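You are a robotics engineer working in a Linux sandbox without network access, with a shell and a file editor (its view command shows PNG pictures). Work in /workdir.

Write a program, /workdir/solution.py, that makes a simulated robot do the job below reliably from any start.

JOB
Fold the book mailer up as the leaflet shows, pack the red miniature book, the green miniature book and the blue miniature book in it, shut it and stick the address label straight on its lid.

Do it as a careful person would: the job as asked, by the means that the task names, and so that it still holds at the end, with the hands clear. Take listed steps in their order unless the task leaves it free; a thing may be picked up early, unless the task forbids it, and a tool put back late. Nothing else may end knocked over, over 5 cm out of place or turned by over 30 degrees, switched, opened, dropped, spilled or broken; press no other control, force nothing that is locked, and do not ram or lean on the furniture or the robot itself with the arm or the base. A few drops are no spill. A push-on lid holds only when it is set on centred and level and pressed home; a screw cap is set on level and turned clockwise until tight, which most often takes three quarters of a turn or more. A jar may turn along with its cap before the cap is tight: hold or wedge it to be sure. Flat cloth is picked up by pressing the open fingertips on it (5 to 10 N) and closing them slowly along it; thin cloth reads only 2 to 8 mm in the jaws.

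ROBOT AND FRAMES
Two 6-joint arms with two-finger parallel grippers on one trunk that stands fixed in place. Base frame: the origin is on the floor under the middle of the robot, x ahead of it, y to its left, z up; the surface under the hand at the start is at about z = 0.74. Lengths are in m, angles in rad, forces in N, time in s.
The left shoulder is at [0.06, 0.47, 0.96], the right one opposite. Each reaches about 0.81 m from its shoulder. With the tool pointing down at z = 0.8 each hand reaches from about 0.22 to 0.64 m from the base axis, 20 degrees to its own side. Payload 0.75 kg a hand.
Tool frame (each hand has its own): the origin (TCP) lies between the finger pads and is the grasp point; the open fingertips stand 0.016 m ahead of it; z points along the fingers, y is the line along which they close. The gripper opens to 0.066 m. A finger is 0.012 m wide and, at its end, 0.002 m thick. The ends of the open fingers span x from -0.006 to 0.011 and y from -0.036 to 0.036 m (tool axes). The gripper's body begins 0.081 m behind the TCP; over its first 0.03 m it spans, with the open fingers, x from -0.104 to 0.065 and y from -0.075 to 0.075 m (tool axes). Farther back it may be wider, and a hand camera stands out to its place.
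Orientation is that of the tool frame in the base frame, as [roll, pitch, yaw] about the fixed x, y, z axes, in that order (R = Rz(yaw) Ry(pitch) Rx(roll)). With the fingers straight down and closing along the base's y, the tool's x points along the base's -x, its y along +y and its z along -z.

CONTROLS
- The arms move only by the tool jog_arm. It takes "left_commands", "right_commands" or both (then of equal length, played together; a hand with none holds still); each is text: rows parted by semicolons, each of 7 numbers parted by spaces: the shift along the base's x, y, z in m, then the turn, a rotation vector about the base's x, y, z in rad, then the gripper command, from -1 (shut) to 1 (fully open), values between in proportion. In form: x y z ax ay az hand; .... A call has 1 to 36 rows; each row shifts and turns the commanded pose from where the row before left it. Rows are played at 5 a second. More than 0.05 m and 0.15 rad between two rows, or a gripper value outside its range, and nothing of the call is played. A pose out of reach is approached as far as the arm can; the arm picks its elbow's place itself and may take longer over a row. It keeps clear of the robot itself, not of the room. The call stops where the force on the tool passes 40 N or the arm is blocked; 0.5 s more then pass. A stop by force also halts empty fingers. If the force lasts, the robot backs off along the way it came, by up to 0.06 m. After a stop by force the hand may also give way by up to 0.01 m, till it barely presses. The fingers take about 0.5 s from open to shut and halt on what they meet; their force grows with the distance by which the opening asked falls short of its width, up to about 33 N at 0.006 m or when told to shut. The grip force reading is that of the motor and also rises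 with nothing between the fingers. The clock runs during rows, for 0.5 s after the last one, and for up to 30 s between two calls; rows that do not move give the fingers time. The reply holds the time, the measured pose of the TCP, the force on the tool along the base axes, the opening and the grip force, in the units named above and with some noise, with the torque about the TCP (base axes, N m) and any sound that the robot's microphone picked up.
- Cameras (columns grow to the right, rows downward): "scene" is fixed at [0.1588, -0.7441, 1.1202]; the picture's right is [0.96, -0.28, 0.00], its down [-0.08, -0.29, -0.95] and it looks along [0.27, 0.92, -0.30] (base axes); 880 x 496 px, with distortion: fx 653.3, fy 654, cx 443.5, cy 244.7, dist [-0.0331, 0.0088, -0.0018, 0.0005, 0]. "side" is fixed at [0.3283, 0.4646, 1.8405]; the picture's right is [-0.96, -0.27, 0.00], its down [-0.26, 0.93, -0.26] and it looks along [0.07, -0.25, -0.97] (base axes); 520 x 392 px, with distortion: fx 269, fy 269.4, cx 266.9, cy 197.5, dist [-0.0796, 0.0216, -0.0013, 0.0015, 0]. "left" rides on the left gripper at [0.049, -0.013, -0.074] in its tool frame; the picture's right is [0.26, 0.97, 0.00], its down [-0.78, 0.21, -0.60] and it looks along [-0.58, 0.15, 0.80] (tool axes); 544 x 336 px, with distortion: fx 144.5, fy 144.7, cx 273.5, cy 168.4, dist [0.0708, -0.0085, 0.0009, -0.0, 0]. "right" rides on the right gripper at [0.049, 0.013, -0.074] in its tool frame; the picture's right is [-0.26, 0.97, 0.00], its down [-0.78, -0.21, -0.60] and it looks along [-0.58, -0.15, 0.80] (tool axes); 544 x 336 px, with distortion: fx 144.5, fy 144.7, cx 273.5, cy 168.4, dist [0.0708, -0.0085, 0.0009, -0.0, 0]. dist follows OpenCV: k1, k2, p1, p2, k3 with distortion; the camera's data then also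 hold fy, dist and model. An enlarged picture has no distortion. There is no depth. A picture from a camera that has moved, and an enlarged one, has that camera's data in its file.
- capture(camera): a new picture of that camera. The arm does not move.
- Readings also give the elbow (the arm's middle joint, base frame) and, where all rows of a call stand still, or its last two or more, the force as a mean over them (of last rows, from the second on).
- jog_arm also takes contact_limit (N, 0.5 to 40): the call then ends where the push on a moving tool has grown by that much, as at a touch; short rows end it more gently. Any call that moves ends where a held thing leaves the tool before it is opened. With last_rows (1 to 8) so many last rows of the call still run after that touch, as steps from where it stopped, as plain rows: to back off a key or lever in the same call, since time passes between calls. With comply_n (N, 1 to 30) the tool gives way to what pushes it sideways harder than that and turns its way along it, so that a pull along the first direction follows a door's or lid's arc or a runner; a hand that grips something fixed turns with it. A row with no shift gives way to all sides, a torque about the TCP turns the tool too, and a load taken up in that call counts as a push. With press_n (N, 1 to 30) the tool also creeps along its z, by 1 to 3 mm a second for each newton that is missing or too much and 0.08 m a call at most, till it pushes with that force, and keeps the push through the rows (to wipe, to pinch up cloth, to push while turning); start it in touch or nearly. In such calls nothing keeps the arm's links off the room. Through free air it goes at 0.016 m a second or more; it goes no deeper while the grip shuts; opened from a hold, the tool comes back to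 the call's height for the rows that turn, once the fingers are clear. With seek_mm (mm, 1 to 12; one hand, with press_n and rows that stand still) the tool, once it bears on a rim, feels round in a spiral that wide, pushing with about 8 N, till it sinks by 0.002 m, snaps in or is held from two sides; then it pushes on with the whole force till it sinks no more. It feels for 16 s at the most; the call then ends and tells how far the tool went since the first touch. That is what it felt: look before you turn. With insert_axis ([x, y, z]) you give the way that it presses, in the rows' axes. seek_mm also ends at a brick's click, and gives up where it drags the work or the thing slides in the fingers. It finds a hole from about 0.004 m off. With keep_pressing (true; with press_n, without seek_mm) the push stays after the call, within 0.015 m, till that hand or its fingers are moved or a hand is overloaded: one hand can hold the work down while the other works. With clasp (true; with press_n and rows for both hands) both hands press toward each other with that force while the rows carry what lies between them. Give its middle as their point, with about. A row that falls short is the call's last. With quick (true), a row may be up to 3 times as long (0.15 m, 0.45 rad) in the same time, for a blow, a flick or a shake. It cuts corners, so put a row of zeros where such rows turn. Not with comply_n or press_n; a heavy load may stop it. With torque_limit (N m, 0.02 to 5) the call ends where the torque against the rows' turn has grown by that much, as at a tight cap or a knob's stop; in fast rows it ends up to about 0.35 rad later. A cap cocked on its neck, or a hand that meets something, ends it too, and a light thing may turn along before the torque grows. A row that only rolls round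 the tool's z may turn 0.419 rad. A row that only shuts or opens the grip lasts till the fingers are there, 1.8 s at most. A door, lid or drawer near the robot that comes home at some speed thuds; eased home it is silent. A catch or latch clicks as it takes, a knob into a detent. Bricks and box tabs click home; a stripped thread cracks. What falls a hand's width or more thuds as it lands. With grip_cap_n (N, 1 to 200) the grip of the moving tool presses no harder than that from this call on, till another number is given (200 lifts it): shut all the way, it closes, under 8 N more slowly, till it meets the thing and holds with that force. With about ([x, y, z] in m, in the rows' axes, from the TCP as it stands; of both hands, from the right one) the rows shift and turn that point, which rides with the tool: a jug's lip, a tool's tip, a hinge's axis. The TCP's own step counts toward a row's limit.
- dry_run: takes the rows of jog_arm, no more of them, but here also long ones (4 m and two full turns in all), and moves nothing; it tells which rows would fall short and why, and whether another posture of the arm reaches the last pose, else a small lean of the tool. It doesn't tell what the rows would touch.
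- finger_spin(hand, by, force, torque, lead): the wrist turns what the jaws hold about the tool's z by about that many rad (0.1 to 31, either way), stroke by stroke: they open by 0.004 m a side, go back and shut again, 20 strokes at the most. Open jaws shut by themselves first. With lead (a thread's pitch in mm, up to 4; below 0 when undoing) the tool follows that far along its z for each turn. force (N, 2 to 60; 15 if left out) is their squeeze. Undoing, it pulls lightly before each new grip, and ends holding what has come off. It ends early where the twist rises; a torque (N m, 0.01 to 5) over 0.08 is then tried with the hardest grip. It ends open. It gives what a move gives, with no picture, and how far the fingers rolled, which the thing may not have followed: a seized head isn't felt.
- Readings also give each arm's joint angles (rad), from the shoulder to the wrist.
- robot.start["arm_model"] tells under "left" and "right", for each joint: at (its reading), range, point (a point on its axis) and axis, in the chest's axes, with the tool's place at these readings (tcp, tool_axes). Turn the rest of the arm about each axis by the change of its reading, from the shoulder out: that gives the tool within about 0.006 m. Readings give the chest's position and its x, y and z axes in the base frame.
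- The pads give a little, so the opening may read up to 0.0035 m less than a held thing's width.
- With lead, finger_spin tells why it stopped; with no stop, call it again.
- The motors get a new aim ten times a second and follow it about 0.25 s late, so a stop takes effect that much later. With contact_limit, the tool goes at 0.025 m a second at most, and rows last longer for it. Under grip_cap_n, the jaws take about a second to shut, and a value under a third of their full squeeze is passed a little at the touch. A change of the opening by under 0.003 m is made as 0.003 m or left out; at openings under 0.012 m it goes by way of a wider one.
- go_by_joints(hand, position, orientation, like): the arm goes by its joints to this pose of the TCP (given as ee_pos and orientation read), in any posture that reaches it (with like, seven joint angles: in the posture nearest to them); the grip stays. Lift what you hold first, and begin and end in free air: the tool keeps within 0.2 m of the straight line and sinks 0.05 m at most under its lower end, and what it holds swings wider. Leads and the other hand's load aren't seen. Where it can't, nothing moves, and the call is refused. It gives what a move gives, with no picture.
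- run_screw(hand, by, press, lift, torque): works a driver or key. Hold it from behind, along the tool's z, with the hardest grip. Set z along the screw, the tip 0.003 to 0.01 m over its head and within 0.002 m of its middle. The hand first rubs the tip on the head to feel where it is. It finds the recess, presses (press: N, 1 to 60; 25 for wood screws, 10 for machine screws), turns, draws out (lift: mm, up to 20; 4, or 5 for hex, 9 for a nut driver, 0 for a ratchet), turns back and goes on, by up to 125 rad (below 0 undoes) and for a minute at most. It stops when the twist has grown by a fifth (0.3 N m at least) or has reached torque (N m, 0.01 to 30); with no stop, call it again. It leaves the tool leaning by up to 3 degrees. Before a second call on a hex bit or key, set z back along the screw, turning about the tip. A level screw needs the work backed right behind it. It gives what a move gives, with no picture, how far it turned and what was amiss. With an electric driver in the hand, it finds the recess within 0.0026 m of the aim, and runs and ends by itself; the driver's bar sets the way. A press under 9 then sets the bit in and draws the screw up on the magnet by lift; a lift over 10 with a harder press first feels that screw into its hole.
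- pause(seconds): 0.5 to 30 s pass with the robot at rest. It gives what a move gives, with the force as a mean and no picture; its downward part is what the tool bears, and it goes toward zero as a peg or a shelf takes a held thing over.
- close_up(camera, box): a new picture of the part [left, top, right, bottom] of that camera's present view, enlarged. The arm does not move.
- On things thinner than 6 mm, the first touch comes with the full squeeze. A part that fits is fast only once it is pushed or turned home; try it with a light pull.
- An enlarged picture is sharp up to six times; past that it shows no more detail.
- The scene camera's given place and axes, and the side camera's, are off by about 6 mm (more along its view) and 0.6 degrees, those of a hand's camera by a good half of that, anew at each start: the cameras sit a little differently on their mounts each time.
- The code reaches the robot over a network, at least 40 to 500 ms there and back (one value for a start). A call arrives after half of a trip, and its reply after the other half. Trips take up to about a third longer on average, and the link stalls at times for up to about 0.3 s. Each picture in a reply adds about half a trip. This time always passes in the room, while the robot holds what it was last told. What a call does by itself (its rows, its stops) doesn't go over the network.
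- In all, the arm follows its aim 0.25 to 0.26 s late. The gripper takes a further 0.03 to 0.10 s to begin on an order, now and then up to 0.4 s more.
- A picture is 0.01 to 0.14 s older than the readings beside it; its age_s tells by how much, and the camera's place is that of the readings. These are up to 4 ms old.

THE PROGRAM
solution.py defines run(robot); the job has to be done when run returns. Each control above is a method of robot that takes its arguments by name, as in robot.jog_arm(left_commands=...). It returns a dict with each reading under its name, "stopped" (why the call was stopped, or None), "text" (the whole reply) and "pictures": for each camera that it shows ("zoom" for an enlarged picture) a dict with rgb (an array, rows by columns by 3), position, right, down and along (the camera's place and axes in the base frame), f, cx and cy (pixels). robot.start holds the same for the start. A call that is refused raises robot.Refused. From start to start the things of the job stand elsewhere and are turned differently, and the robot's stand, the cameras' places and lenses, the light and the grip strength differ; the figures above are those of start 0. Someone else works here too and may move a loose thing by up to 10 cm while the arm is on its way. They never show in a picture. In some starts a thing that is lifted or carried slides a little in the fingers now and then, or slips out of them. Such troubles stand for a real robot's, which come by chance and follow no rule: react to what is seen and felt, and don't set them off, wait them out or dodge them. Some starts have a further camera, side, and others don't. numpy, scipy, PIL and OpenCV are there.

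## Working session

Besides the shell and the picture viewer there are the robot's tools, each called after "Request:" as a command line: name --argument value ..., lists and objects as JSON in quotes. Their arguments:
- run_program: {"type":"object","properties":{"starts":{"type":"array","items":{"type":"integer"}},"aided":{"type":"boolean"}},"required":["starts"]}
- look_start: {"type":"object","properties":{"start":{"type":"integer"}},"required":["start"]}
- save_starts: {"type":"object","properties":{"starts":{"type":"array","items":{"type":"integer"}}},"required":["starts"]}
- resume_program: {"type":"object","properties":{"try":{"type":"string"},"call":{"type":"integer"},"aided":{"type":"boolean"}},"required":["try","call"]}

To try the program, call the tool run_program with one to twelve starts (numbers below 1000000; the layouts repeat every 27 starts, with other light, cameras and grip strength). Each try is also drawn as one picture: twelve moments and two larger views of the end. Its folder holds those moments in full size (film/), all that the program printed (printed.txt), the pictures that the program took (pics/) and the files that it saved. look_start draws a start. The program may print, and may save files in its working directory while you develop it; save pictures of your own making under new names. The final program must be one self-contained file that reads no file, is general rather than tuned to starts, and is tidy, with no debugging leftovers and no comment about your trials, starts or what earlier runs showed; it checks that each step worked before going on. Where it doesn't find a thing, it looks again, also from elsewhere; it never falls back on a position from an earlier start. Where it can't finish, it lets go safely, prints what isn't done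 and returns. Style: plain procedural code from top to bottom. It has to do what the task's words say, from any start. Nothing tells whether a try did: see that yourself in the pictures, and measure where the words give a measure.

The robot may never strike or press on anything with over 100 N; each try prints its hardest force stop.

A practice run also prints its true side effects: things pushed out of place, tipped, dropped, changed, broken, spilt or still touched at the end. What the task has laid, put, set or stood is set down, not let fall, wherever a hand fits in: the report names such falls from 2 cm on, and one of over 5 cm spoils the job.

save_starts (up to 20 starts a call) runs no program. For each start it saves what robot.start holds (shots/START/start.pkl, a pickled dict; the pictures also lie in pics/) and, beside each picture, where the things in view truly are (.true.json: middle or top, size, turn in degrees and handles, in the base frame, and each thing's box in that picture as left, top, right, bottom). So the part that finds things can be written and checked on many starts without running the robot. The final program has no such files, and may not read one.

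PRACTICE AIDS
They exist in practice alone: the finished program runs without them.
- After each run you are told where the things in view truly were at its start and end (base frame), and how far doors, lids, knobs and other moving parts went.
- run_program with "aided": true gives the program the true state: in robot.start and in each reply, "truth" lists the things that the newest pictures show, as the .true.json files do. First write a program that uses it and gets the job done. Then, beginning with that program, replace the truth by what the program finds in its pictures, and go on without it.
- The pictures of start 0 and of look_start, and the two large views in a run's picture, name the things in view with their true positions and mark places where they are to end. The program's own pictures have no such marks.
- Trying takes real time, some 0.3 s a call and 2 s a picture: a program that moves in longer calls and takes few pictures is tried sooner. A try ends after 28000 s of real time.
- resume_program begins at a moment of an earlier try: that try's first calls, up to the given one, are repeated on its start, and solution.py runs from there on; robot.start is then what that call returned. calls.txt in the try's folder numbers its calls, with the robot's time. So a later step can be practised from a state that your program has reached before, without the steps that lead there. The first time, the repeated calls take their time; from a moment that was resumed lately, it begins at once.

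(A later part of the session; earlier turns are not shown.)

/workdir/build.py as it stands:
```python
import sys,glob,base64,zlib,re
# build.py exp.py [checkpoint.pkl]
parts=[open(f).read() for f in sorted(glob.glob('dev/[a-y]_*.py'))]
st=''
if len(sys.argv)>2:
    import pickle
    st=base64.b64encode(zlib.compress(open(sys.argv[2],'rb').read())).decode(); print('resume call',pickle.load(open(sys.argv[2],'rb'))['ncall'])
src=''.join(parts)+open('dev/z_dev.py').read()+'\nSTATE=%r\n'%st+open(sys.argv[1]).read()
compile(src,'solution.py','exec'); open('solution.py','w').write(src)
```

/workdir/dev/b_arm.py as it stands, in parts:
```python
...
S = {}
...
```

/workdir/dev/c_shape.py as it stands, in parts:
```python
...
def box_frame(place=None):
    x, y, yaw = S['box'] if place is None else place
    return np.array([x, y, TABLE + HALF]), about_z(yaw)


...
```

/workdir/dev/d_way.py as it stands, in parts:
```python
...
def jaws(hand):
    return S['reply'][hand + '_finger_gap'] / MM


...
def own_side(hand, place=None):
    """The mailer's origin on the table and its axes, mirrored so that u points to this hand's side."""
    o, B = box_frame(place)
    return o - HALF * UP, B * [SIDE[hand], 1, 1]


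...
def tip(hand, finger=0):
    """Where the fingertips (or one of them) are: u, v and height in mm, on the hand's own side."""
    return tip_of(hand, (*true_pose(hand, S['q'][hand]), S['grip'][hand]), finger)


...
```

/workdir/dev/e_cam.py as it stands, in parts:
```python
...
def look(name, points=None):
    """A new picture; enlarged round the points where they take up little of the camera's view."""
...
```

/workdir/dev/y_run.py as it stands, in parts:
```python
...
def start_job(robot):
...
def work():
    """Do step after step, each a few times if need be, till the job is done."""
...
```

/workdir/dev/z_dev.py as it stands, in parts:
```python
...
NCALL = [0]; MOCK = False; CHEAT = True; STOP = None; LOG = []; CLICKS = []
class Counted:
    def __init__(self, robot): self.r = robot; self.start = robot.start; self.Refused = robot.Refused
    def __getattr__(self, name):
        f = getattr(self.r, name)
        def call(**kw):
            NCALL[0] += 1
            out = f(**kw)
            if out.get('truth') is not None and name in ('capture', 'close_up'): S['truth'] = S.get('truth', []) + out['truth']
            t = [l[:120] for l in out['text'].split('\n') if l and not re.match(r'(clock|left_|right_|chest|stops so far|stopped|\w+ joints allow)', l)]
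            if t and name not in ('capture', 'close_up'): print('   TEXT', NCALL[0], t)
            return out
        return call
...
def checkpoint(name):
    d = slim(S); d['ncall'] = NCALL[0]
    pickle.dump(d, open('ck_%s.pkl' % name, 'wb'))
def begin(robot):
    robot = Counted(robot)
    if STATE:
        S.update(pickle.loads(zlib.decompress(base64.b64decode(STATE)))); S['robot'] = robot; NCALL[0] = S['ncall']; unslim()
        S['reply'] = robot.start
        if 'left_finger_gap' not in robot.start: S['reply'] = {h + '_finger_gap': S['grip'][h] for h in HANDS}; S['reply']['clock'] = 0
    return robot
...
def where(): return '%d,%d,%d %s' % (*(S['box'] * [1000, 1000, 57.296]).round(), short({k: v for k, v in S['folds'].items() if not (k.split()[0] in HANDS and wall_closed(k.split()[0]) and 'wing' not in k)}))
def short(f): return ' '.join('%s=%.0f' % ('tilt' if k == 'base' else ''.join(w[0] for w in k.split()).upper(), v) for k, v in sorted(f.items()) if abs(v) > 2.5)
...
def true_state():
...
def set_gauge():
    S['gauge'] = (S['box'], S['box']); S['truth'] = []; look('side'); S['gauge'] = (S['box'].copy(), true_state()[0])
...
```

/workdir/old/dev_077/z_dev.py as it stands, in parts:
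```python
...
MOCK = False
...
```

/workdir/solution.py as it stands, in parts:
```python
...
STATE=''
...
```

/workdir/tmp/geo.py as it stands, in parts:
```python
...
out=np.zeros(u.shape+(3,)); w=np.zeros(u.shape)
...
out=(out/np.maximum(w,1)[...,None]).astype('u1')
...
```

Request:
run_program --starts '[15,0,1,2,4,7]' --aided true

```text
start 15: the program ran to its end; ended at 520 s after 273 calls; force stops 2, the hardest at 40 N; side effects: none; picture: runs/078_start15/film.png
truly, at the start (base frame, m): book mailer middle [0.338, 0.037, 0.741], turned -91.0 degrees; miniature book middle [0.586, 0.341, 0.76], turned 4.0 degrees; book mailer inside top [0.342, 0.036, 0.743], turned -91.0 degrees; miniature book middle [0.572, 0.448, 0.76], turned 7.0 degrees; miniature book middle [0.559, 0.555, 0.76], turned 10.0 degrees; address label middle [0.358, -0.263, 0.815], turned -94.0 degrees; book mailer back wall middle [0.422, 0.036, 0.741], turned to -0.0 degrees (shut 90.0, open 0.0); book mailer right outer wall middle [0.337, -0.098, 0.741], turned to -0.0 degrees (shut 90.0, open 0.0); book mailer front wall middle [0.256, 0.037, 0.741], turned to 0.0 degrees (shut 90.0, open 0.0); book mailer right back ear middle [0.419, -0.087, 0.741], turned to 0.0 degrees (shut 90.0, open 0.0); book mailer right front ear middle [0.256, -0.085, 0.741], turned to -0.0 degrees (shut 90.0, open 0.0); book mailer right wall top middle [0.337, -0.133, 0.741], turned to -0.0 degrees (shut 90.0, open 0.0); book mailer lid middle [0.503, 0.035, 0.741], turned to -0.0 degrees (shut 90.0, open 0.0); book mailer right inner wall middle [0.336, -0.167, 0.741], turned to -0.0 degrees (shut 90.0, open 0.0); book mailer right lid wing middle [0.502, -0.08,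 0.741], turned to 0.0 degrees (shut 90.0, open 0.0); book mailer left outer wall middle [0.34, 0.172, 0.741], turned to -0.0 degrees (shut 90.0, open 0.0)
truly, at the end (base frame, m): book mailer middle [0.437, 0.054, 0.741], turned -80.0 degrees; miniature book middle [0.586, 0.341, 0.76], turned 4.0 degrees; book mailer inside top [0.441, 0.054, 0.743], turned -80.0 degrees; miniature book middle [0.572, 0.448, 0.76], turned 7.0 degrees; miniature book middle [0.559, 0.555, 0.76], turned 10.0 degrees; address label middle [0.358, -0.263, 0.815], turned -94.0 degrees; book mailer left wall top middle [0.413, 0.195, 0.794], turned to 33.5 degrees (shut 90.0, open 0.0); book mailer left inner wall middle [0.417, 0.167, 0.809], turned to 73.2 degrees (shut 90.0, open 0.0); book mailer right lid wing middle [0.535, -0.046, 0.85], turned to 8.8 degrees (shut 90.0, open 0.0); book mailer left lid wing middle [0.505, 0.181, 0.848], turned to -11.8 degrees (shut 90.0, open 0.0); book mailer left outer wall middle [0.416, 0.175, 0.766], turned to 51.2 degrees (shut 90.0, open 0.0); book mailer right front ear middle [0.398, -0.077, 0.77], turned to -5.3 degrees (shut 90.0, open 0.0); book mailer left front ear middle [0.385, 0.142, 0.776], turned to 101.0 degrees (shut 90.0, open 0.0); book mailer right inner wall middle [0.47, -0.147, 0.742], turned to 0.2 degrees (shut 90.0, open 0.0); book mailer left back ear middle [0.458, 0.164, 0.777], turned to 75.7 degrees (shut 90.0, open 0.0); book mailer right wall top middle [0.465, -0.114, 0.742], turned to 0.1 degrees (shut 90.0, open 0.0)
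truly, parts that move: book mailer back wall turns from 90 (shut) to 0 (open) degrees: -0 at the start, -0 to 89.1 on the way, 73 at the end; book mailer right outer wall turns from 90 (shut) to 0 (open) degrees: -0 at the start, -0 to 2 on the way, -0 at the end; book mailer front wall turns from 90 (shut) to 0 (open) degrees: 0 at the start, 0 to 143.9 on the way, 78 at the end; book mailer right back ear turns from 90 (shut) to 0 (open) degrees: 0 at the start, -15.4 to 0 on the way, -4.6 at the end; book mailer right front ear turns from 90 (shut) to 0 (open) degrees: -0 at the start, -19.5 to -0 on the way, -5.3 at the end; book mailer right wall top turns from 90 (shut) to 0 (open) degrees: -0 at the start, -0.4 to 0.2 on the way, 0.1 at the end; book mailer lid turns from 90 (shut) to 0 (open) degrees: -0 at the start, -2.1 to 2.3 on the way, 0.3 at the end; book mailer right inner wall turns from 90 (shut) to 0 (open) degrees: -0 at the start, -0 to 0.4 on the way, 0.2 at the end
[288, 222, 235, 234, 238, 227, 165, 155, 215, 198, 192, 192, 224, 245] [0.1 0.8 0.5 0.3 0.8 1.2 0.8 1.2 0.7 1.4 0.6 0.9 0.7 1. ]
>> raise the back wall [33, 55s] 338,37,-90 
   plan back_stances right 17 [350.  50. -90.]
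   plan back_stances right 16 None
>> raise the front wall [83, 141s] 352,49,-90 B=32 RW=9
   plan front_stances right 17 [440.  60. -85.]
   plan front_stances right 14 None
>> fold the left back ear in [148, 265s] 426,57,-80 B=76 F=78 LBE=-5 LFE=-5 LW=-15 RBE=-13 RFE=-5 RW=10
   plan ear_stances left 19 None
>> fold the left front ear in [170, 305s] 429,57,-79 B=77 F=90 LBE=100 LFE=-5 LW=-12 RBE=-5 RFE=-5 RW=10
   plan ear_stances left 21 None
>> raise the left wall [183, 332s] 431,57,-80 B=75 F=89 LBE=100 LFE=101 LW=-12 RBE=-5 RFE=-5 RW=10
   plan raise_stances left 27 None
>> roll the left wall in [194, 357s] 435,55,-80 B=72 F=89 LBE=100 LFE=101 LO=45 LT=29 LW=-12 RBE=-5 RFE=-5 RW=10
   plan roll_stances left 21 None
   squeezed 10.9
>> roll the left wall in #2 [222, 418s] 428,56,-80 B=78 F=79 LBE=90 LFE=91 LI=73 LO=52 LT=33 LW=-12 RBE=-5 RFE=-5 RW=9
   plan roll_stances left 27 None
stopped: stopped in row 8 (left hand): the force on the tool passed its limit at 40 N (the readings are from after the stop); the commanded pose is now the measured one
trying to roll the left wall in: stopped in row 8 (left hand): the force on the tool passed its limit at 40 N (the readings are from after the stop); the commanded pose is now the measured one
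>> roll the left wall in #3 [248, 469s] 433,56,-80 B=74 F=77 LBE=90 LFE=91 LI=73 LO=51 LT=34 LW=-12 RBE=-5 RFE=-5 RW=9
   plan roll_stances left 22 None
stopped: stopped in row 8 (left hand): the force on the tool passed its limit at 40 N (the readings are from after the stop); the commanded pose is now the measured one
trying to roll the left wall in: stopped in row 8 (left hand): the force on the tool passed its limit at 40 N (the readings are from after the stop); the commanded pose is now the measured one
not done: could not roll the left wall in 436,54,-80 B=73 F=78 LBE=76 LFE=101 LI=73 LO=51 LT=34 LW=-12 RBE=-5 RFE=-5 RW=9
cpu 25

start 0: the program ran to its end; ended at 473 s after 279 calls; force stops 2, the hardest at 40 N; side effects: none; picture: runs/078_start0/film.png
truly, at the start (base frame, m): book mailer middle [0.327, 0.038, 0.741], turned -117.0 degrees; miniature book middle [0.472, 0.386, 0.76], turned 3.0 degrees; book mailer inside top [0.33, 0.036, 0.743], turned -117.0 degrees; miniature book middle [0.462, 0.494, 0.76], turned 6.0 degrees; miniature book middle [0.452, 0.601, 0.76], turned 9.0 degrees; address label middle [0.397, -0.266, 0.815], turned -104.0 degrees; book mailer front wall middle [0.253, 0.075, 0.741], turned to 0.0 degrees (shut 90.0, open 0.0); book mailer right front ear middle [0.199, -0.035, 0.741], turned to -0.0 degrees (shut 90.0, open 0.0); book mailer right outer wall middle [0.266, -0.083, 0.741], turned to -0.0 degrees (shut 90.0, open 0.0); book mailer back wall middle [0.401, 0.001, 0.741], turned to -0.0 degrees (shut 90.0, open 0.0); book mailer right wall top middle [0.25, -0.114, 0.741], turned to -0.0 degrees (shut 90.0, open 0.0); book board middle [0.462, 0.494, 0.746], turned 6.0 degrees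; book mailer right back ear middle [0.344, -0.108, 0.741], turned to 0.0 degrees (shut 90.0, open 0.0); book mailer left front ear middle [0.309, 0.184, 0.741], turned to -0.0 degrees (shut 90.0, open 0.0); book mailer left outer wall middle [0.387, 0.159, 0.741], turned to -0.0 degrees (shut 90.0, open 0.0); book mailer right inner wall middle [0.235, -0.144, 0.741], turned to -0.0 degrees (shut 90.0, open 0.0)
truly, at the end (base frame, m): book mailer middle [0.39, 0.038, 0.741], turned -90.0 degrees; miniature book middle [0.472, 0.386, 0.76], turned 3.0 degrees; book mailer inside top [0.394, 0.038, 0.743], turned -90.0 degrees; miniature book middle [0.462, 0.494, 0.76], turned 6.0 degrees; miniature book middle [0.452, 0.601, 0.76], turned 9.0 degrees; address label middle [0.397, -0.266, 0.815], turned -104.0 degrees; book mailer left wall top middle [0.391, 0.181, 0.794], turned to 34.1 degrees (shut 90.0, open 0.0); book mailer left inner wall middle [0.391, 0.153, 0.809], turned to 73.1 degrees (shut 90.0, open 0.0); book mailer right lid wing middle [0.469, -0.077, 0.851], turned to -1.3 degrees (shut 90.0, open 0.0); book mailer left lid wing middle [0.475, 0.152, 0.85], turned to -11.7 degrees (shut 90.0, open 0.0); book mailer left outer wall middle [0.391, 0.161, 0.766], turned to 51.5 degrees (shut 90.0, open 0.0); book mailer right front ear middle [0.328, -0.083, 0.77], turned to -9.1 degrees (shut 90.0, open 0.0); book mailer right inner wall middle [0.389, -0.165, 0.742], turned to 0.3 degrees (shut 90.0, open 0.0); book mailer left front ear middle [0.354, 0.134, 0.776], turned to 101.0 degrees (shut 90.0, open 0.0); book mailer right wall top middle [0.389, -0.131, 0.742], turned to -0.3 degrees (shut 90.0, open 0.0); book mailer left back ear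 middle [0.428, 0.138, 0.776], turned to 91.1 degrees (shut 90.0, open 0.0)
truly, parts that move: book mailer front wall turns from 90 (shut) to 0 (open) degrees: 0 at the start, 0 to 146.1 on the way, 77.4 at the end; book mailer right front ear turns from 90 (shut) to 0 (open) degrees: -0 at the start, -24.4 to -0 on the way, -9.1 at the end; book mailer right outer wall turns from 90 (shut) to 0 (open) degrees: -0 at the start, -0 to 1.3 on the way, 0.1 at the end; book mailer back wall turns from 90 (shut) to 0 (open) degrees: -0 at the start, -0 to 88.8 on the way, 75.9 at the end; book mailer right wall top turns from 90 (shut) to 0 (open) degrees: -0 at the start, -0.5 to 0.2 on the way, -0.3 at the end; book mailer right back ear turns from 90 (shut) to 0 (open) degrees: 0 at the start, -23.1 to 0.1 on the way, -7.2 at the end; book mailer left front ear turns from 90 (shut) to 0 (open) degrees: -0 at the start, -24.4 to 172 on the way, 101 at the end; book mailer left outer wall turns from 90 (shut) to 0 (open) degrees: -0 at the start, -0 to 90.7 on the way, 51.5 at the end
[262, 222, 212, 242, 235, 225, 204, 199, 217, 149, 198, 207, 225, 209] [0.2 1.3 0.3 0.3 0.7 1.  0.7 0.9 0.8 1.3 0.6 0.8 0.5 0.2]
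>> raise the back wall [33, 48s] 332,39,-116 
   plan back_stances left 27 [330.  40. -90.]
   plan back_stances left 32 None
>> raise the front wall [83, 126s] 338,49,-96 B=34 LW=9
   plan front_stances right 13 [400.  50. -90.]
   plan front_stances right 11 None
>> fold the left back ear in [149, 236s] 385,50,-85 B=77 F=77 LBE=-9 LFE=-9 LW=-14 RBE=-9 RFE=-9
   plan ear_stances left 19 [390.  50. -90.]
   plan ear_stances left 19 None
>> fold the left front ear in [173, 279s] 391,50,-89 B=79 F=90 LBE=100 LFE=-9 LW=-12 RBE=-9 RFE=-9
   plan ear_stances left 19 None
>> raise the left wall [186, 303s] 392,48,-90 B=77 F=90 LBE=100 LFE=100 LW=-12 RBE=-9 RFE=-9
   plan raise_stances left 18 None
>> roll the left wall in [197, 325s] 396,46,-91 B=74 F=89 LBE=100 LFE=100 LO=45 LT=28 LW=-12 RBE=-9 RFE=-9
   plan roll_stances left 15 None
   squeezed 9.7
>> roll the left wall in #2 [229, 385s] 388,41,-90 B=78 F=77 LBE=90 LFE=87 LI=73 LO=48 LT=34 LW=-12 RBE=-7 RFE=-9
   plan roll_stances left 12 None
stopped: stopped in row 8 (left hand): the force on the tool passed its limit at 40 N (the readings are from after the stop); the commanded pose is now the measured one
trying to roll the left wall in: stopped in row 8 (left hand): the force on the tool passed its limit at 40 N (the readings are from after the stop); the commanded pose is now the measured one
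>> roll the left wall in #3 [255, 429s] 392,41,-90 B=77 F=77 LBE=94 LFE=101 LI=73 LO=52 LT=34 LW=-12 RBE=-7 RFE=-9
   plan roll_stances left 11 None
stopped: stopped in row 8 (left hand): the force on the tool passed its limit at 40 N (the readings are from after the stop); the commanded pose is now the measured one
trying to roll the left wall in: stopped in row 8 (left hand): the force on the tool passed its limit at 40 N (the readings are from after the stop); the commanded pose is now the measured one
not done: could not roll the left wall in 395,40,-90 B=76 F=77 LBE=91 LFE=101 LI=73 LO=52 LT=34 LW=-12 RBE=-7 RFE=-9
cpu 27

start 1: the program ran to its end; ended at 126 s after 75 calls; force stops 0; side effects: none; picture: runs/078_start1/film.png
truly, at the start (base frame, m): book mailer middle [0.299, 0.062, 0.741], turned -113.0 degrees; miniature book middle [0.384, 0.587, 0.76], turned -166.0 degrees; book mailer inside top [0.302, 0.06, 0.743], turned -113.0 degrees; miniature book middle [0.415, 0.484, 0.76], turned -163.0 degrees; miniature book middle [0.446, 0.38, 0.76], turned -160.0 degrees; address label middle [0.336, -0.321, 0.815], turned -54.0 degrees; book mailer right outer wall middle [0.246, -0.062, 0.741], turned to -0.0 degrees (shut 90.0, open 0.0); book mailer back wall middle [0.375, 0.03, 0.741], turned to -0.0 degrees (shut 90.0, open 0.0); book mailer front wall middle [0.222, 0.094, 0.741], turned to 0.0 degrees (shut 90.0, open 0.0); book mailer right back ear middle [0.326, -0.083, 0.741], turned to 0.0 degrees (shut 90.0, open 0.0); book mailer right front ear middle [0.176, -0.019, 0.741], turned to -0.0 degrees (shut 90.0, open 0.0); book mailer right wall top middle [0.233, -0.095, 0.741], turned to -0.0 degrees (shut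 90.0, open 0.0); book mailer right inner wall middle [0.22, -0.126, 0.741], turned to -0.0 degrees (shut 90.0, open 0.0); book mailer lid middle [0.45, -0.002, 0.741], turned to -0.0 degrees (shut 90.0, open 0.0); book mailer right lid wing middle [0.405, -0.108, 0.741], turned to 0.0 degrees (shut 90.0, open 0.0); book mailer left outer wall middle [0.351, 0.186, 0.741], turned to -0.0 degrees (shut 90.0, open 0.0)
truly, at the end (base frame, m): book mailer middle [0.299, 0.062, 0.741], turned -113.0 degrees; miniature book middle [0.384, 0.587, 0.76], turned -166.0 degrees; book mailer inside top [0.302, 0.06, 0.743], turned -113.0 degrees; miniature book middle [0.415, 0.484, 0.76], turned -163.0 degrees; miniature book middle [0.446, 0.38, 0.76], turned -160.0 degrees; address label middle [0.336, -0.321, 0.815], turned -54.0 degrees; book mailer right inner wall middle [0.22, -0.126, 0.741], turned to -0.0 degrees (shut 90.0, open 0.0); book mailer left inner wall middle [0.378, 0.25, 0.741], turned to -0.0 degrees (shut 90.0, open 0.0); book mailer right wall top middle [0.233, -0.095, 0.741], turned to -0.0 degrees (shut 90.0, open 0.0); book mailer left wall top middle [0.365, 0.218, 0.741], turned to -0.0 degrees (shut 90.0, open 0.0); book mailer right outer wall middle [0.246, -0.062, 0.741], turned to -0.0 degrees (shut 90.0, open 0.0); book mailer left outer wall middle [0.351, 0.186, 0.741], turned to -0.0 degrees (shut 90.0, open 0.0); book mailer right front ear middle [0.176, -0.019, 0.741], turned to -0.0 degrees (shut 90.0, open 0.0); book mailer left front ear middle [0.271, 0.207, 0.741], turned to -0.0 degrees (shut 90.0, open 0.0); book mailer left back ear middle [0.421, 0.143, 0.741], turned to 0.0 degrees (shut 90.0, open 0.0); book mailer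 right back ear middle [0.326, -0.083, 0.741], turned to 0.0 degrees (shut 90.0, open 0.0)
truly, parts that move: book mailer right outer wall turns from 90 (shut) to 0 (open) degrees: -0 at the start, -0 to -0 on the way, -0 at the end; book mailer back wall turns from 90 (shut) to 0 (open) degrees: -0 at the start, -0 to -0 on the way, -0 at the end; book mailer front wall turns from 90 (shut) to 0 (open) degrees: 0 at the start, 0 to 0 on the way, 0 at the end; book mailer right back ear turns from 90 (shut) to 0 (open) degrees: 0 at the start, 0 to 0 on the way, 0 at the end; book mailer right front ear turns from 90 (shut) to 0 (open) degrees: -0 at the start, -0 to -0 on the way, -0 at the end; book mailer right wall top turns from 90 (shut) to 0 (open) degrees: -0 at the start, -0 to -0 on the way, -0 at the end; book mailer right inner wall turns from 90 (shut) to 0 (open) degrees: -0 at the start, -0 to -0 on the way, -0 at the end; book mailer lid turns from 90 (shut) to 0 (open) degrees: -0 at the start, -0 to -0 on the way, -0 at the end
[299, 223, 243, 291, 217, 242, 168, 190, 226, 193, 154, 187, 212, 234] [0.1 1.1 0.9 0.2 0.9 1.1 1.  0.8 1.  0.8 0.7 0.8 0.9 0.6]
>> raise the back wall [33, 55s] 299,62,-113 
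   plan back_stances left 19 [320.  50. -90.]
   TEXT 35 ["right hand out of reach, approached as far as the arm can: row 13 (row 13: the arm would meet the robot's body; short by"]
stopped: the right hand falls short
trying to raise the back wall: the right hand falls short
>> raise the back wall #2 [47, 80s] 299,62,-113 
   plan back_stances left 19 [320.  50. -90.]
   TEXT 49 ["right hand out of reach, approached as far as the arm can: row 6 (row 6: the arm would meet the robot's body; short by 0"]
stopped: the right hand falls short
trying to raise the back wall: the right hand falls short
>> raise the back wall #3 [61, 102s] 299,62,-113 
   plan back_stances left 19 [320.  50. -90.]
   TEXT 63 ["right hand out of reach, approached as far as the arm can: row 6 (row 6: the arm would meet the robot's body; short by 0"]
stopped: the right hand falls short
trying to raise the back wall: the right hand falls short
not done: could not raise the back wall 299,62,-113 
cpu 10

start 2: the program ran to its end; ended at 956 s after 506 calls; force stops 3, the hardest at 44 N; side effects: mini book blue was dropped, not set down; miniature book was let fall 11 cm into its place; picture: runs/078_start2/film.png
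truly, at the start (base frame, m): book mailer middle [0.378, 0.107, 0.741], turned -117.0 degrees; miniature book middle [0.508, 0.493, 0.76], turned -131.0 degrees; book mailer inside top [0.382, 0.105, 0.743], turned -117.0 degrees; miniature book middle [0.594, 0.427, 0.76], turned -128.0 degrees; miniature book middle [0.679, 0.361, 0.76], turned -125.0 degrees; address label middle [0.358, -0.295, 0.815], turned -88.0 degrees; book mailer right outer wall middle [0.316, -0.013, 0.741], turned to -0.0 degrees (shut 90.0, open 0.0); book mailer right wall top middle [0.3, -0.044, 0.741], turned to -0.0 degrees (shut 90.0, open 0.0); book mailer right front ear middle [0.25, 0.036, 0.741], turned to -0.0 degrees (shut 90.0, open 0.0); book mailer right inner wall middle [0.285, -0.074, 0.741], turned to -0.0 degrees (shut 90.0, open 0.0); book mailer right back ear middle [0.395, -0.039, 0.741], turned to 0.0 degrees (shut 90.0, open 0.0); book mailer front wall middle [0.305, 0.145, 0.741], turned to 0.0 degrees (shut 90.0, open 0.0); book mailer left inner wall middle [0.472, 0.288, 0.741], turned to -0.0 degrees (shut 90.0, open 0.0); book mailer back wall middle [0.452, 0.069, 0.741], turned to -0.0 degrees (shut 90.0, open 0.0); book mailer left wall top middle [0.456, 0.258, 0.741], turned to -0.0 degrees (shut 90.0, open 0.0); book mailer right lid wing middle [0.471, -0.071, 0.741], turned to 0.0 degrees (shut 90.0, open 0.0)
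truly, at the end (base frame, m): book mailer middle [0.358, 0.105, 0.741], turned -91.0 degrees; miniature book middle [0.361, 0.052, 0.751], turned 92.0 degrees; book mailer inside top [0.362, 0.105, 0.743], turned -91.0 degrees; miniature book middle [0.364, 0.161, 0.751], turned -95.0 degrees; miniature book middle [0.593, 0.34, 0.758], turned 143.0 degrees; address label middle [0.358, -0.295, 0.815], turned -88.0 degrees; book mailer left lid wing middle [0.41, 0.22, 0.854], turned to 9.2 degrees (shut 90.0, open 0.0); book mailer right lid wing middle [0.415, -0.01, 0.854], turned to -9.9 degrees (shut 90.0, open 0.0); book mailer left wall top middle [0.359, 0.206, 0.806], turned to 71.5 degrees (shut 90.0, open 0.0); book mailer right wall top middle [0.357, 0.005, 0.805], turned to 80.1 degrees (shut 90.0, open 0.0); book mailer left outer wall middle [0.359, 0.209, 0.773], turned to 89.8 degrees (shut 90.0, open 0.0); book mailer left inner wall middle [0.359, 0.202, 0.776], turned to 107.5 degrees (shut 90.0, open 0.0); book mailer left front ear middle [0.33, 0.206, 0.772], turned to 89.5 degrees (shut 90.0, open 0.0); book mailer left back ear middle [0.389, 0.205, 0.772], turned to 89.5 degrees (shut 90.0, open 0.0); book mailer right outer wall middle [0.357, 0.002, 0.773], turned to 89.6 degrees (shut 90.0, open 0.0); book mailer right inner wall middle [0.357, 0.009, 0.775], turned to 99.2 degrees (shut 90.0, open 0.0)
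truly, parts that move: book mailer right outer wall turns from 90 (shut) to 0 (open) degrees: -0 at the start, -0.2 to 90.7 on the way, 89.6 at the end; book mailer right wall top turns from 90 (shut) to 0 (open) degrees: -0 at the start, -0.1 to 87.4 on the way, 80.1 at the end; book mailer right front ear turns from 90 (shut) to 0 (open) degrees: -0 at the start, -17.1 to 172 on the way, 89.5 at the end; book mailer right inner wall turns from 90 (shut) to 0 (open) degrees: -0 at the start, -0.1 to 118.3 on the way, 99.2 at the end; book mailer right back ear turns from 90 (shut) to 0 (open) degrees: 0 at the start, -26.2 to 172 on the way, 89.5 at the end; book mailer front wall turns from 90 (shut) to 0 (open) degrees: 0 at the start, 0 to 143.5 on the way, 89.4 at the end; book mailer left inner wall turns from 90 (shut) to 0 (open) degrees: -0 at the start, -0.8 to 120.7 on the way, 107.5 at the end; book mailer back wall turns from 90 (shut) to 0 (open) degrees: -0 at the start, -0 to 96.4 on the way, 88.3 at the end
passed its limit at 44 N (the readings are from after the stop); the commanded pose is now the measured one
trying to roll the left wall in: stopped in row 8 (left hand): the force on the tool passed its limit at 44 N (the readings are from after the stop); the commanded pose is now the measured one
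>> roll the left wall in #3 [283, 513s] 391,74,-89 B=78 F=76 LBE=100 LFE=101 LO=48 LT=40 LW=9 RBE=-6 RFE=-6 RW=-20
   plan roll_stances left 23 None
   squeezed 9.0
   tight route right -0.42499916725377906 [58.2 14. ]
>> fold the right back ear in [321, 588s] 393,72,-89 B=90 F=81 LW=9 RBE=-6 RFE=-6 RW=-10
   plan ear_stances right 21 [390. 130. -90.]
   plan ear_stances right 20 None
>> fold the right front ear in [345, 635s] 390,130,-91 B=90 F=90 LW=9 RBE=100 RFE=-6 RW=-10
   plan ear_stances right 21 None
>> raise the right wall [356, 658s] 392,131,-89 B=84 F=89 LW=9 RBE=100 RFE=100 RW=-10
   plan raise_stances right 21 None
>> roll the right wall in [367, 683s] 394,135,-88 B=84 F=90 LW=9 RBE=100 RFE=100 RO=50 RT=15 RW=-10
   plan roll_stances right 19 [360. 110. -90.]
   plan roll_stances right 20 None
   squeezed 9.3
   TEXT 383 ['heard: click']
stopped: stopped in row 2 (right hand): the force on the tool passed its limit at 40 N (the readings are from after the stop); the commanded pose is now the measured one
trying to roll the right wall in: stopped in row 2 (right hand): the force on the tool passed its limit at 40 N (the readings are from after the stop); the commanded pose is now the measured one
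>> pack the red book [398, 737s] 358,109,-91 B=83 F=89 LW=9 L=12 RW=-10
   plan pack_stances left 21 None
   grip red 53.4
   packed red [50.   4.1  1.9]
>> pack the green book [426, 783s] 359,104,-91 B=88 F=89 LW=9 RW=-10
   plan pack_stances left 22 None
   grip green 53.4
   packed green [-54.3  14.2  -4.3]
>> pack the blue book [454, 846s] 359,104,-91 B=88 F=89 LW=9 RW=-10
   plan pack_stances left 22 None
   grip blue 53.4
   tight route left -6.7912165619177305 [47.   5.5]
trying to pack the blue book: the book has slipped out
>> pack the blue book #2 [480, 910s] 359,104,-91 B=89 F=89 LW=9 RW=-10
   plan pack_stances left 22 None
trying to pack the blue book: the left hand cannot reach [0.6 0.3 0.8]
>> pack the blue book #3 [493, 933s] 359,104,-91 B=89 F=89 LW=9 RW=-10
   plan pack_stances left 22 None
trying to pack the blue book: the left hand cannot reach [0.6 0.3 0.8]
not done: could not pack the blue book 359,104,-91 B=89 F=89 LW=9 RW=-10
cpu 59

start 4: the program ran to its end; ended at 454 s after 262 calls; force stops 2, the hardest at 40 N; side effects: none; picture: runs/078_start4/film.png
truly, at the start (base frame, m): book mailer middle [0.381, -0.025, 0.741], turned -89.0 degrees; miniature book middle [0.544, 0.475, 0.76], turned -153.0 degrees; book mailer inside top [0.385, -0.025, 0.743], turned -89.0 degrees; miniature book middle [0.597, 0.381, 0.76], turned -150.0 degrees; miniature book middle [0.651, 0.287, 0.76], turned -147.0 degrees; address label middle [0.383, -0.333, 0.815], turned -123.0 degrees; book mailer front wall middle [0.298, -0.027, 0.741], turned to 0.0 degrees (shut 90.0, open 0.0); book mailer right front ear middle [0.302, -0.149, 0.741], turned to -0.0 degrees (shut 90.0, open 0.0); book mailer right outer wall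 middle [0.384, -0.16, 0.741], turned to -0.0 degrees (shut 90.0, open 0.0); book mailer back wall middle [0.464, -0.024, 0.741], turned to -0.0 degrees (shut 90.0, open 0.0); book mailer right wall top middle [0.384, -0.195, 0.741], turned to -0.0 degrees (shut 90.0, open 0.0); book mailer left front ear middle [0.297, 0.096, 0.741], turned to -0.0 degrees (shut 90.0, open 0.0); book mailer right back ear middle [0.465, -0.146, 0.741], turned to 0.0 degrees (shut 90.0, open 0.0); book mailer left outer wall middle [0.379, 0.11, 0.741], turned to -0.0 degrees (shut 90.0, open 0.0); book mailer right inner wall middle [0.385, -0.229, 0.741], turned to -0.0 degrees (shut 90.0, open 0.0); book mailer left inner wall middle [0.378, 0.179, 0.741], turned to -0.0 degrees (shut 90.0, open 0.0)
truly, at the end (base frame, m): book mailer middle [0.403, -0.02, 0.741], turned -95.0 degrees; miniature book middle [0.544, 0.475, 0.76], turned -153.0 degrees; book mailer inside top [0.407, -0.02, 0.743], turned -95.0 degrees; miniature book middle [0.597, 0.381, 0.76], turned -150.0 degrees; miniature book middle [0.651, 0.287, 0.76], turned -147.0 degrees; address label middle [0.383, -0.333, 0.815], turned -123.0 degrees; book mailer left wall top middle [0.416, 0.122, 0.794], turned to 34.0 degrees (shut 90.0, open 0.0); book mailer left inner wall middle [0.413, 0.094, 0.809], turned to 73.0 degrees (shut 90.0, open 0.0); book mailer left lid wing middle [0.495, 0.088, 0.85], turned to 1.3 degrees (shut 90.0, open 0.0); book mailer right lid wing middle [0.478, -0.142, 0.849], turned to -7.1 degrees (shut 90.0, open 0.0); book mailer left outer wall middle [0.414, 0.103, 0.766], turned to 51.5 degrees (shut 90.0, open 0.0); book mailer right front ear middle [0.331, -0.136, 0.77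], turned to -8.1 degrees (shut 90.0, open 0.0); book mailer left front ear middle [0.375, 0.079, 0.776], turned to 101.0 degrees (shut 90.0, open 0.0); book mailer right inner wall middle [0.386, -0.223, 0.742], turned to -0.1 degrees (shut 90.0, open 0.0); book mailer right wall top middle [0.389, -0.189, 0.742], turned to 0.1 degrees (shut 90.0, open 0.0); book mailer left back ear middle [0.45, 0.078, 0.777], turned to 86.2 degrees (shut 90.0, open 0.0)
truly, parts that move: book mailer front wall turns from 90 (shut) to 0 (open) degrees: 0 at the start, 0 to 145.7 on the way, 76.9 at the end; book mailer right front ear turns from 90 (shut) to 0 (open) degrees: -0 at the start, -23.6 to -0 on the way, -8.1 at the end; book mailer right outer wall turns from 90 (shut) to 0 (open) degrees: -0 at the start, -0 to 1 on the way, 0 at the end; book mailer back wall turns from 90 (shut) to 0 (open) degrees: -0 at the start, -0 to 89.7 on the way, 75.2 at the end; book mailer right wall top turns from 90 (shut) to 0 (open) degrees: -0 at the start, -0 to 0.2 on the way, 0.1 at the end; book mailer left front ear turns from 90 (shut) to 0 (open) degrees: -0 at the start, -23.6 to 172 on the way, 101 at the end; book mailer right back ear turns from 90 (shut) to 0 (open) degrees: 0 at the start, -20.6 to 0 on the way, -6.6 at the end; book mailer left outer wall turns from 90 (shut) to 0 (open) degrees: -0 at the start, -0 to 90.7 on the way, 51.5 at the end
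[286, 223, 224, 237, 210, 212, 144, 176, 176, 181, 213, 203, 237, 236] [0.2 1.1 0.8 0.2 1.2 0.9 0.6 1.6 0.9 1.2 0.6 1.  0.8 1.2]
>> raise the back wall [33, 49s] 382,-24,-89 
   plan back_stances right 17 None
>> raise the front wall [71, 111s] 383,-25,-89 B=34 RW=7
   plan front_stances left 21 [410.  -0. -90.]
   plan front_stances left 20 None
>> fold the left back ear in [134, 218s] 401,-7,-93 B=76 F=76 LBE=-7 LFE=-8 RBE=-7 RFE=-8 RW=-14
   plan ear_stances left 31 None
>> fold the left front ear in [155, 256s] 399,-6,-92 B=78 F=90 LBE=100 LFE=-8 RBE=-7 RFE=-8 RW=-14
   plan ear_stances left 33 None
>> raise the left wall [168, 280s] 402,-8,-94 B=76 F=90 LBE=100 LFE=101 RBE=-7 RFE=-8 RW=-14
   plan raise_stances left 29 None
>> roll the left wall in [179, 303s] 405,-13,-95 B=73 F=90 LBE=100 LFE=101 LO=45 LT=30 RBE=-7 RFE=-8 RW=-14
   plan roll_stances left 24 None
   squeezed 9.7
>> roll the left wall in #2 [213, 365s] 398,-15,-95 B=78 F=77 LBE=90 LFE=88 LI=73 LO=48 LT=34 RBE=-7 RFE=-8 RW=-7
   plan roll_stances left 22 None
stopped: stopped in row 9 (left hand): the force on the tool passed its limit at 40 N (the readings are from after the stop); the commanded pose is now the measured one
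trying to roll the left wall in: stopped in row 9 (left hand): the force on the tool passed its limit at 40 N (the readings are from after the stop); the commanded pose is now the measured one
>> roll the left wall in #3 [239, 411s] 400,-16,-95 B=76 F=77 LBE=91 LFE=101 LI=73 LO=51 LT=34 RBE=-7 RFE=-8 RW=-7
   plan roll_stances left 21 None
stopped: stopped in row 9 (left hand): the force on the tool passed its limit at 40 N (the readings are from after the stop); the commanded pose is now the measured one
trying to roll the left wall in: stopped in row 9 (left hand): the force on the tool passed its limit at 40 N (the readings are from after the stop); the commanded pose is now the measured one
not done: could not roll the left wall in 404,-19,-95 B=74 F=76 LBE=86 LFE=101 LI=73 LO=52 LT=34 RBE=-7 RFE=-8 RW=-7
cpu 20

start 7: the program ran to its end; ended at 768 s after 455 calls; force stops 4, the hardest at 46 N; side effects: none; picture: runs/078_start7/film.png
truly, at the start (base frame, m): book mailer middle [0.335, 0.048, 0.741], turned -74.0 degrees; miniature book middle [0.496, 0.317, 0.76], turned -25.0 degrees; book mailer inside top [0.339, 0.05, 0.743], turned -74.0 degrees; miniature book middle [0.536, 0.417, 0.76], turned -22.0 degrees; miniature book middle [0.576, 0.517, 0.76], turned -19.0 degrees; address label middle [0.381, -0.276, 0.815], turned -99.0 degrees; book board middle [0.536, 0.417, 0.746], turned -22.0 degrees; book mailer front wall middle [0.256, 0.025, 0.741], turned to 0.0 degrees (shut 90.0, open 0.0); book mailer right front ear middle [0.291, -0.092, 0.741], turned to -0.0 degrees (shut 90.0, open 0.0); book mailer right outer wall middle [0.373, -0.081, 0.741], turned to -0.0 degrees (shut 90.0, open 0.0); book mailer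 left lid wing middle [0.461, 0.205, 0.741], turned to 0.0 degrees (shut 90.0, open 0.0); book mailer right wall top middle [0.383, -0.115, 0.741], turned to -0.0 degrees (shut 90.0, open 0.0); book mailer left back ear middle [0.38, 0.189, 0.741], turned to 0.0 degrees (shut 90.0, open 0.0); book mailer back wall middle [0.415, 0.072, 0.741], turned to -0.0 degrees (shut 90.0, open 0.0); book mailer right back ear middle [0.448, -0.047, 0.741], turned to 0.0 degrees (shut 90.0, open 0.0); book mailer right inner wall middle [0.392, -0.147, 0.741], turned to -0.0 degrees (shut 90.0, open 0.0)
truly, at the end (base frame, m): book mailer middle [0.35, 0.041, 0.741], turned -92.0 degrees; miniature book middle [0.496, 0.317, 0.76], turned -25.0 degrees; book mailer inside top [0.354, 0.041, 0.743], turned -92.0 degrees; miniature book middle [0.536, 0.417, 0.76], turned -22.0 degrees; miniature book middle [0.576, 0.517, 0.76], turned -19.0 degrees; address label middle [0.381, -0.276, 0.815], turned -99.0 degrees; book mailer left inner wall middle [0.355, 0.166, 0.812], turned to 56.3 degrees (shut 90.0, open 0.0); book mailer left wall top middle [0.356, 0.189, 0.79], turned to 39.4 degrees (shut 90.0, open 0.0); book mailer right lid wing middle [0.424, -0.077, 0.851], turned to 6.6 degrees (shut 90.0, open 0.0); book mailer left lid wing middle [0.437, 0.153, 0.85], turned to -4.4 degrees (shut 90.0, open 0.0); book mailer right front ear middle [0.285, -0.079, 0.77], turned to -7.7 degrees (shut 90.0, open 0.0); book mailer left outer wall middle [0.355, 0.167, 0.764], turned to 44.9 degrees (shut 90.0, open 0.0); book mailer right inner wall middle [0.343, -0.163, 0.742], turned to 0.2 degrees (shut 90.0, open 0.0); book mailer left front ear middle [0.317, 0.138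, 0.776], turned to 101.1 degrees (shut 90.0, open 0.0); book mailer right wall top middle [0.344, -0.129, 0.742], turned to -0.1 degrees (shut 90.0, open 0.0); book mailer right back ear middle [0.409, -0.084, 0.77], turned to -6.3 degrees (shut 90.0, open 0.0)
truly, parts that move: book mailer front wall turns from 90 (shut) to 0 (open) degrees: 0 at the start, 0 to 145.2 on the way, 77 at the end; book mailer right front ear turns from 90 (shut) to 0 (open) degrees: -0 at the start, -21.8 to -0 on the way, -7.7 at the end; book mailer right outer wall turns from 90 (shut) to 0 (open) degrees: -0 at the start, -0.6 to 2.9 on the way, 0 at the end; book mailer left lid wing turns from 90 (shut) to 0 (open) degrees: 0 at the start, -41.8 to 20.7 on the way, -4.4 at the end; book mailer right wall top turns from 90 (shut) to 0 (open) degrees: -0 at the start, -0.4 to 0.2 on the way, -0.1 at the end; book mailer left back ear turns from 90 (shut) to 0 (open) degrees: 0 at the start, -23.2 to 172 on the way, 96.3 at the end; book mailer back wall turns from 90 (shut) to 0 (open) degrees: -0 at the start, -0 to 93.2 on the way, 73.2 at the end; book mailer right back ear turns from 90 (shut) to 0 (open) degrees: 0 at the start, -23.2 to 0 on the way, -6.3 at the end
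BE=46 LFE=101 LO=31 LT=28 LW=-14 RBE=-6 RFE=-8 RW=6
   plan crease_stances right 18 [360.  80. -90.]
   plan crease_stances right 18 None
trying to crease the back wall: the mailer has been moved
>> crease the back wall #3 [320, 527s] 363,37,-89 B=58 F=77 LBE=46 LFE=101 LO=11 LT=14 LW=-14 RBE=-6 RFE=-8 RW=6
   plan crease_stances left 13 None
trying to crease the back wall: the left hand cannot reach [0.3 0.1 0.8]
>> fold the left back ear in #2 [343, 572s] 314,38,-77 B=80 F=75 LBE=43 LFE=101 LO=3 LT=15 LW=-4 L=6 RBE=-6 RFE=-8 RW=6
   plan ear_stances left 16 [ 340.   40. -105.]
   plan ear_stances left 14 None
>> raise the left wall #2 [369, 618s] 337,42,-104 B=80 F=90 LBE=100 LFE=101 LO=4 LT=15 LW=-4 L=4 RBE=-6 RFE=-8 RW=7
   plan raise_stances left 14 None
>> roll the left wall in [380, 641s] 337,40,-104 B=75 F=90 LBE=100 LFE=101 LO=50 LT=-4 LW=-4 L=4 RBE=-6 RFE=-8 RW=7
   plan roll_stances left 21 [340.  50. -90.]
   plan roll_stances left 21 None
stopped: stopped in row 12 (left hand): the force on the tool passed its limit at 40 N (the readings are from after the stop); the commanded pose is now the measured one
trying to roll the left wall in: stopped in row 12 (left hand): the force on the tool passed its limit at 40 N (the readings are from after the stop); the commanded pose is now the measured one
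>> roll the left wall in #2 [403, 678s] 343,47,-90 B=74 F=77 LBE=87 LFE=101 LI=56 LO=47 LT=39 LW=-4 L=5 RBE=-6 RFE=-8 RW=7
   plan roll_stances left 21 None
stopped: stopped in row 7 (left hand): the force on the tool passed its limit at 46 N (the readings are from after the stop); the commanded pose is now the measured one
trying to roll the left wall in: stopped in row 7 (left hand): the force on the tool passed its limit at 46 N (the readings are from after the stop); the commanded pose is now the measured one
>> roll the left wall in #3 [429, 723s] 346,46,-91 B=75 F=77 LBE=88 LFE=101 LI=56 LO=47 LT=39 LW=-4 L=3 RBE=-6 RFE=-8 RW=7
   plan roll_stances left 20 None
stopped: stopped in row 7 (left hand): the force on the tool passed its limit at 42 N (the readings are from after the stop); the commanded pose is now the measured one
trying to roll the left wall in: stopped in row 7 (left hand): the force on the tool passed its limit at 42 N (the readings are from after the stop); the commanded pose is now the measured one
not done: could not roll the left wall in 350,43,-92 B=73 F=77 LBE=88 LFE=101 LI=56 LO=45 LT=39 LW=-4 L=6 RBE=-6 RFE=-8 RW=7
cpu 52
```

```bash
cd /workdir
python3 - <<'EOF'
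import re
s=open('dev/z_dev.py').read()
s=s.replace("class Counted:","""_print = print
def print(*a, **k):
    if MOCK: return _print(*a, **k)
    with open('out.txt', 'a') as f: _print(*a, file=f, **k)
TRACE = []
_play = play
def play(tracks, **options):
    import traceback
    why = _play(tracks, **options)
    if TRACE:
        f = [x for x in traceback.extract_stack() if 'solution' in x.filename and x.name not in ('go', 'move', 'settle', 'follow', 'play', '<lambda>', 'unload', 'let_go', 'withdraw', 'limit_grip')][-1]
        S['truth'] = []; n = NCALL[0]
        for c in TRACE: look(c)
        box, folds = true_state(); o, B = box_frame(); d = B.T @ (box_frame(box)[0] - o) * 1000
        print('  %d %s:%d' % (n, f.name, f.lineno), 'box %.0f,%.0f,%.0f' % (d[0], d[1], np.degrees(box[2] - S['box'][2])), short({k: v for k, v in folds.items() if not ONLY or k in ONLY or k.split()[0] in ONLY and 'wing' not in k}),
              *['| %s %s g%.1f F%s' % (h[0], tip(h).round().astype(int).tolist(), jaws(h), (own_side(h)[1].T @ S['reply'][h + '_wrist_force']).round().astype(int).tolist()) for h in tracks])
    return why
ONLY = []
class Counted:""",1)
open('dev/z_dev.py','w').write(s)
EOF
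cat > exp/full.py <<'EOF'
def run(robot):
    robot = begin(robot)
    try:
        if not STATE:
            start_job(robot); set_gauge(); checkpoint('cal')
        work()
        print('DONE', where()); _print('DONE')
    except Trouble as trouble:
        print('not done:', trouble, where()); _print('not done:', trouble)
    except SystemExit: pass
    print('cpu %.0f' % time.process_time())
EOF
cat exp/full.py > exp/t.py; cat >> exp/t.py <<'EOF'
TRACE[:] = ['side', 'scene']; ONLY[:] = ['left', 'front', 'back', 'base']
STOP = lambda name, n: n > 1 or 'roll' not in name
EOF
ls runs/078_start15/; python3 build.py exp/t.py runs/078_start15/ck_194.pkl
```

```text
calls.txt
ck_033.pkl
ck_083.pkl
ck_148.pkl
ck_170.pkl
ck_183.pkl
ck_194.pkl
ck_222.pkl
ck_248.pkl
ck_cal.pkl
film
film.png
log.pkl
pics
printed.txt
solution.py
resume call 194
```

Request:
resume_program --try "078_start15" --call 194 --aided true

```text
start 15: the program ran to its end; ended at 488 s after 122 calls; force stops 0; side effects: none; picture: runs/079_start15/film.png
truly, at the start (base frame, m): book mailer middle [0.338, 0.037, 0.741], turned -91.0 degrees; miniature book middle [0.586, 0.341, 0.76], turned 4.0 degrees; book mailer inside top [0.342, 0.036, 0.743], turned -91.0 degrees; miniature book middle [0.572, 0.448, 0.76], turned 7.0 degrees; miniature book middle [0.559, 0.555, 0.76], turned 10.0 degrees; address label middle [0.358, -0.263, 0.815], turned -94.0 degrees; book mailer back wall middle [0.422, 0.036, 0.741], turned to -0.0 degrees (shut 90.0, open 0.0); book mailer right outer wall middle [0.337, -0.098, 0.741], turned to -0.0 degrees (shut 90.0, open 0.0); book mailer front wall middle [0.256, 0.037, 0.741], turned to 0.0 degrees (shut 90.0, open 0.0);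 book mailer right back ear middle [0.419, -0.087, 0.741], turned to 0.0 degrees (shut 90.0, open 0.0); book mailer right front ear middle [0.256, -0.085, 0.741], turned to -0.0 degrees (shut 90.0, open 0.0); book mailer right wall top middle [0.337, -0.133, 0.741], turned to -0.0 degrees (shut 90.0, open 0.0); book mailer lid middle [0.503, 0.035, 0.741], turned to -0.0 degrees (shut 90.0, open 0.0); book mailer right inner wall middle [0.336, -0.167, 0.741], turned to -0.0 degrees (shut 90.0, open 0.0); book mailer right lid wing middle [0.502, -0.08, 0.741], turned to 0.0 degrees (shut 90.0, open 0.0); book mailer left outer wall middle [0.34, 0.172, 0.741], turned to -0.0 degrees (shut 90.0, open 0.0)
truly, at the end (base frame, m): book mailer middle [0.431, 0.049, 0.741], turned -80.0 degrees; miniature book middle [0.586, 0.341, 0.76], turned 4.0 degrees; book mailer inside top [0.435, 0.05, 0.743], turned -80.0 degrees; miniature book middle [0.572, 0.448, 0.76], turned 7.0 degrees; miniature book middle [0.559, 0.555, 0.76], turned 10.0 degrees; address label middle [0.358, -0.263, 0.815], turned -94.0 degrees; book mailer right lid wing middle [0.523, -0.052, 0.852], turned to 8.5 degrees (shut 90.0, open 0.0); book mailer left wall top middle [0.406, 0.193, 0.792], turned to 34.3 degrees (shut 90.0, open 0.0); book mailer left inner wall middle [0.411, 0.166, 0.808], turned to 73.2 degrees (shut 90.0, open 0.0); book mailer left lid wing middle [0.493, 0.176, 0.85], turned to -11.8 degrees (shut 90.0, open 0.0); book mailer left outer wall middle [0.41, 0.172, 0.765], turned to 48.3 degrees (shut 90.0, open 0.0); book mailer right front ear middle [0.392, -0.081, 0.77], turned to -5.3 degrees (shut 90.0, open 0.0); book mailer left front ear middle [0.379,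 0.142, 0.776], turned to 89.4 degrees (shut 90.0, open 0.0); book mailer right inner wall middle [0.464, -0.152, 0.742], turned to 0.3 degrees (shut 90.0, open 0.0); book mailer right wall top middle [0.459, -0.118, 0.742], turned to -0.2 degrees (shut 90.0, open 0.0); book mailer right back ear middle [0.51, -0.061, 0.77], turned to -5.4 degrees (shut 90.0, open 0.0)
truly, parts that move: book mailer back wall turns from 90 (shut) to 0 (open) degrees: -0 at the start, -0 to 90 on the way, 89.9 at the end; book mailer right outer wall turns from 90 (shut) to 0 (open) degrees: -0 at the start, -0 to 2 on the way, 0 at the end; book mailer front wall turns from 90 (shut) to 0 (open) degrees: 0 at the start, 0 to 143.9 on the way, 88.6 at the end; book mailer right back ear turns from 90 (shut) to 0 (open) degrees: 0 at the start, -15.4 to 0 on the way, -5.4 at the end; book mailer right front ear turns from 90 (shut) to 0 (open) degrees: -0 at the start, -19.5 to -0 on the way, -5.3 at the end; book mailer right wall top turns from 90 (shut) to 0 (open) degrees: -0 at the start, -0.4 to 0.2 on the way, -0.2 at the end; book mailer lid turns from 90 (shut) to 0 (open) degrees: -0 at the start, -2.1 to 2.3 on the way, -0.8 at the end; book mailer right inner wall turns from 90 (shut) to 0 (open) degrees: -0 at the start, -0 to 0.4 on the way, 0.3 at the end
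```

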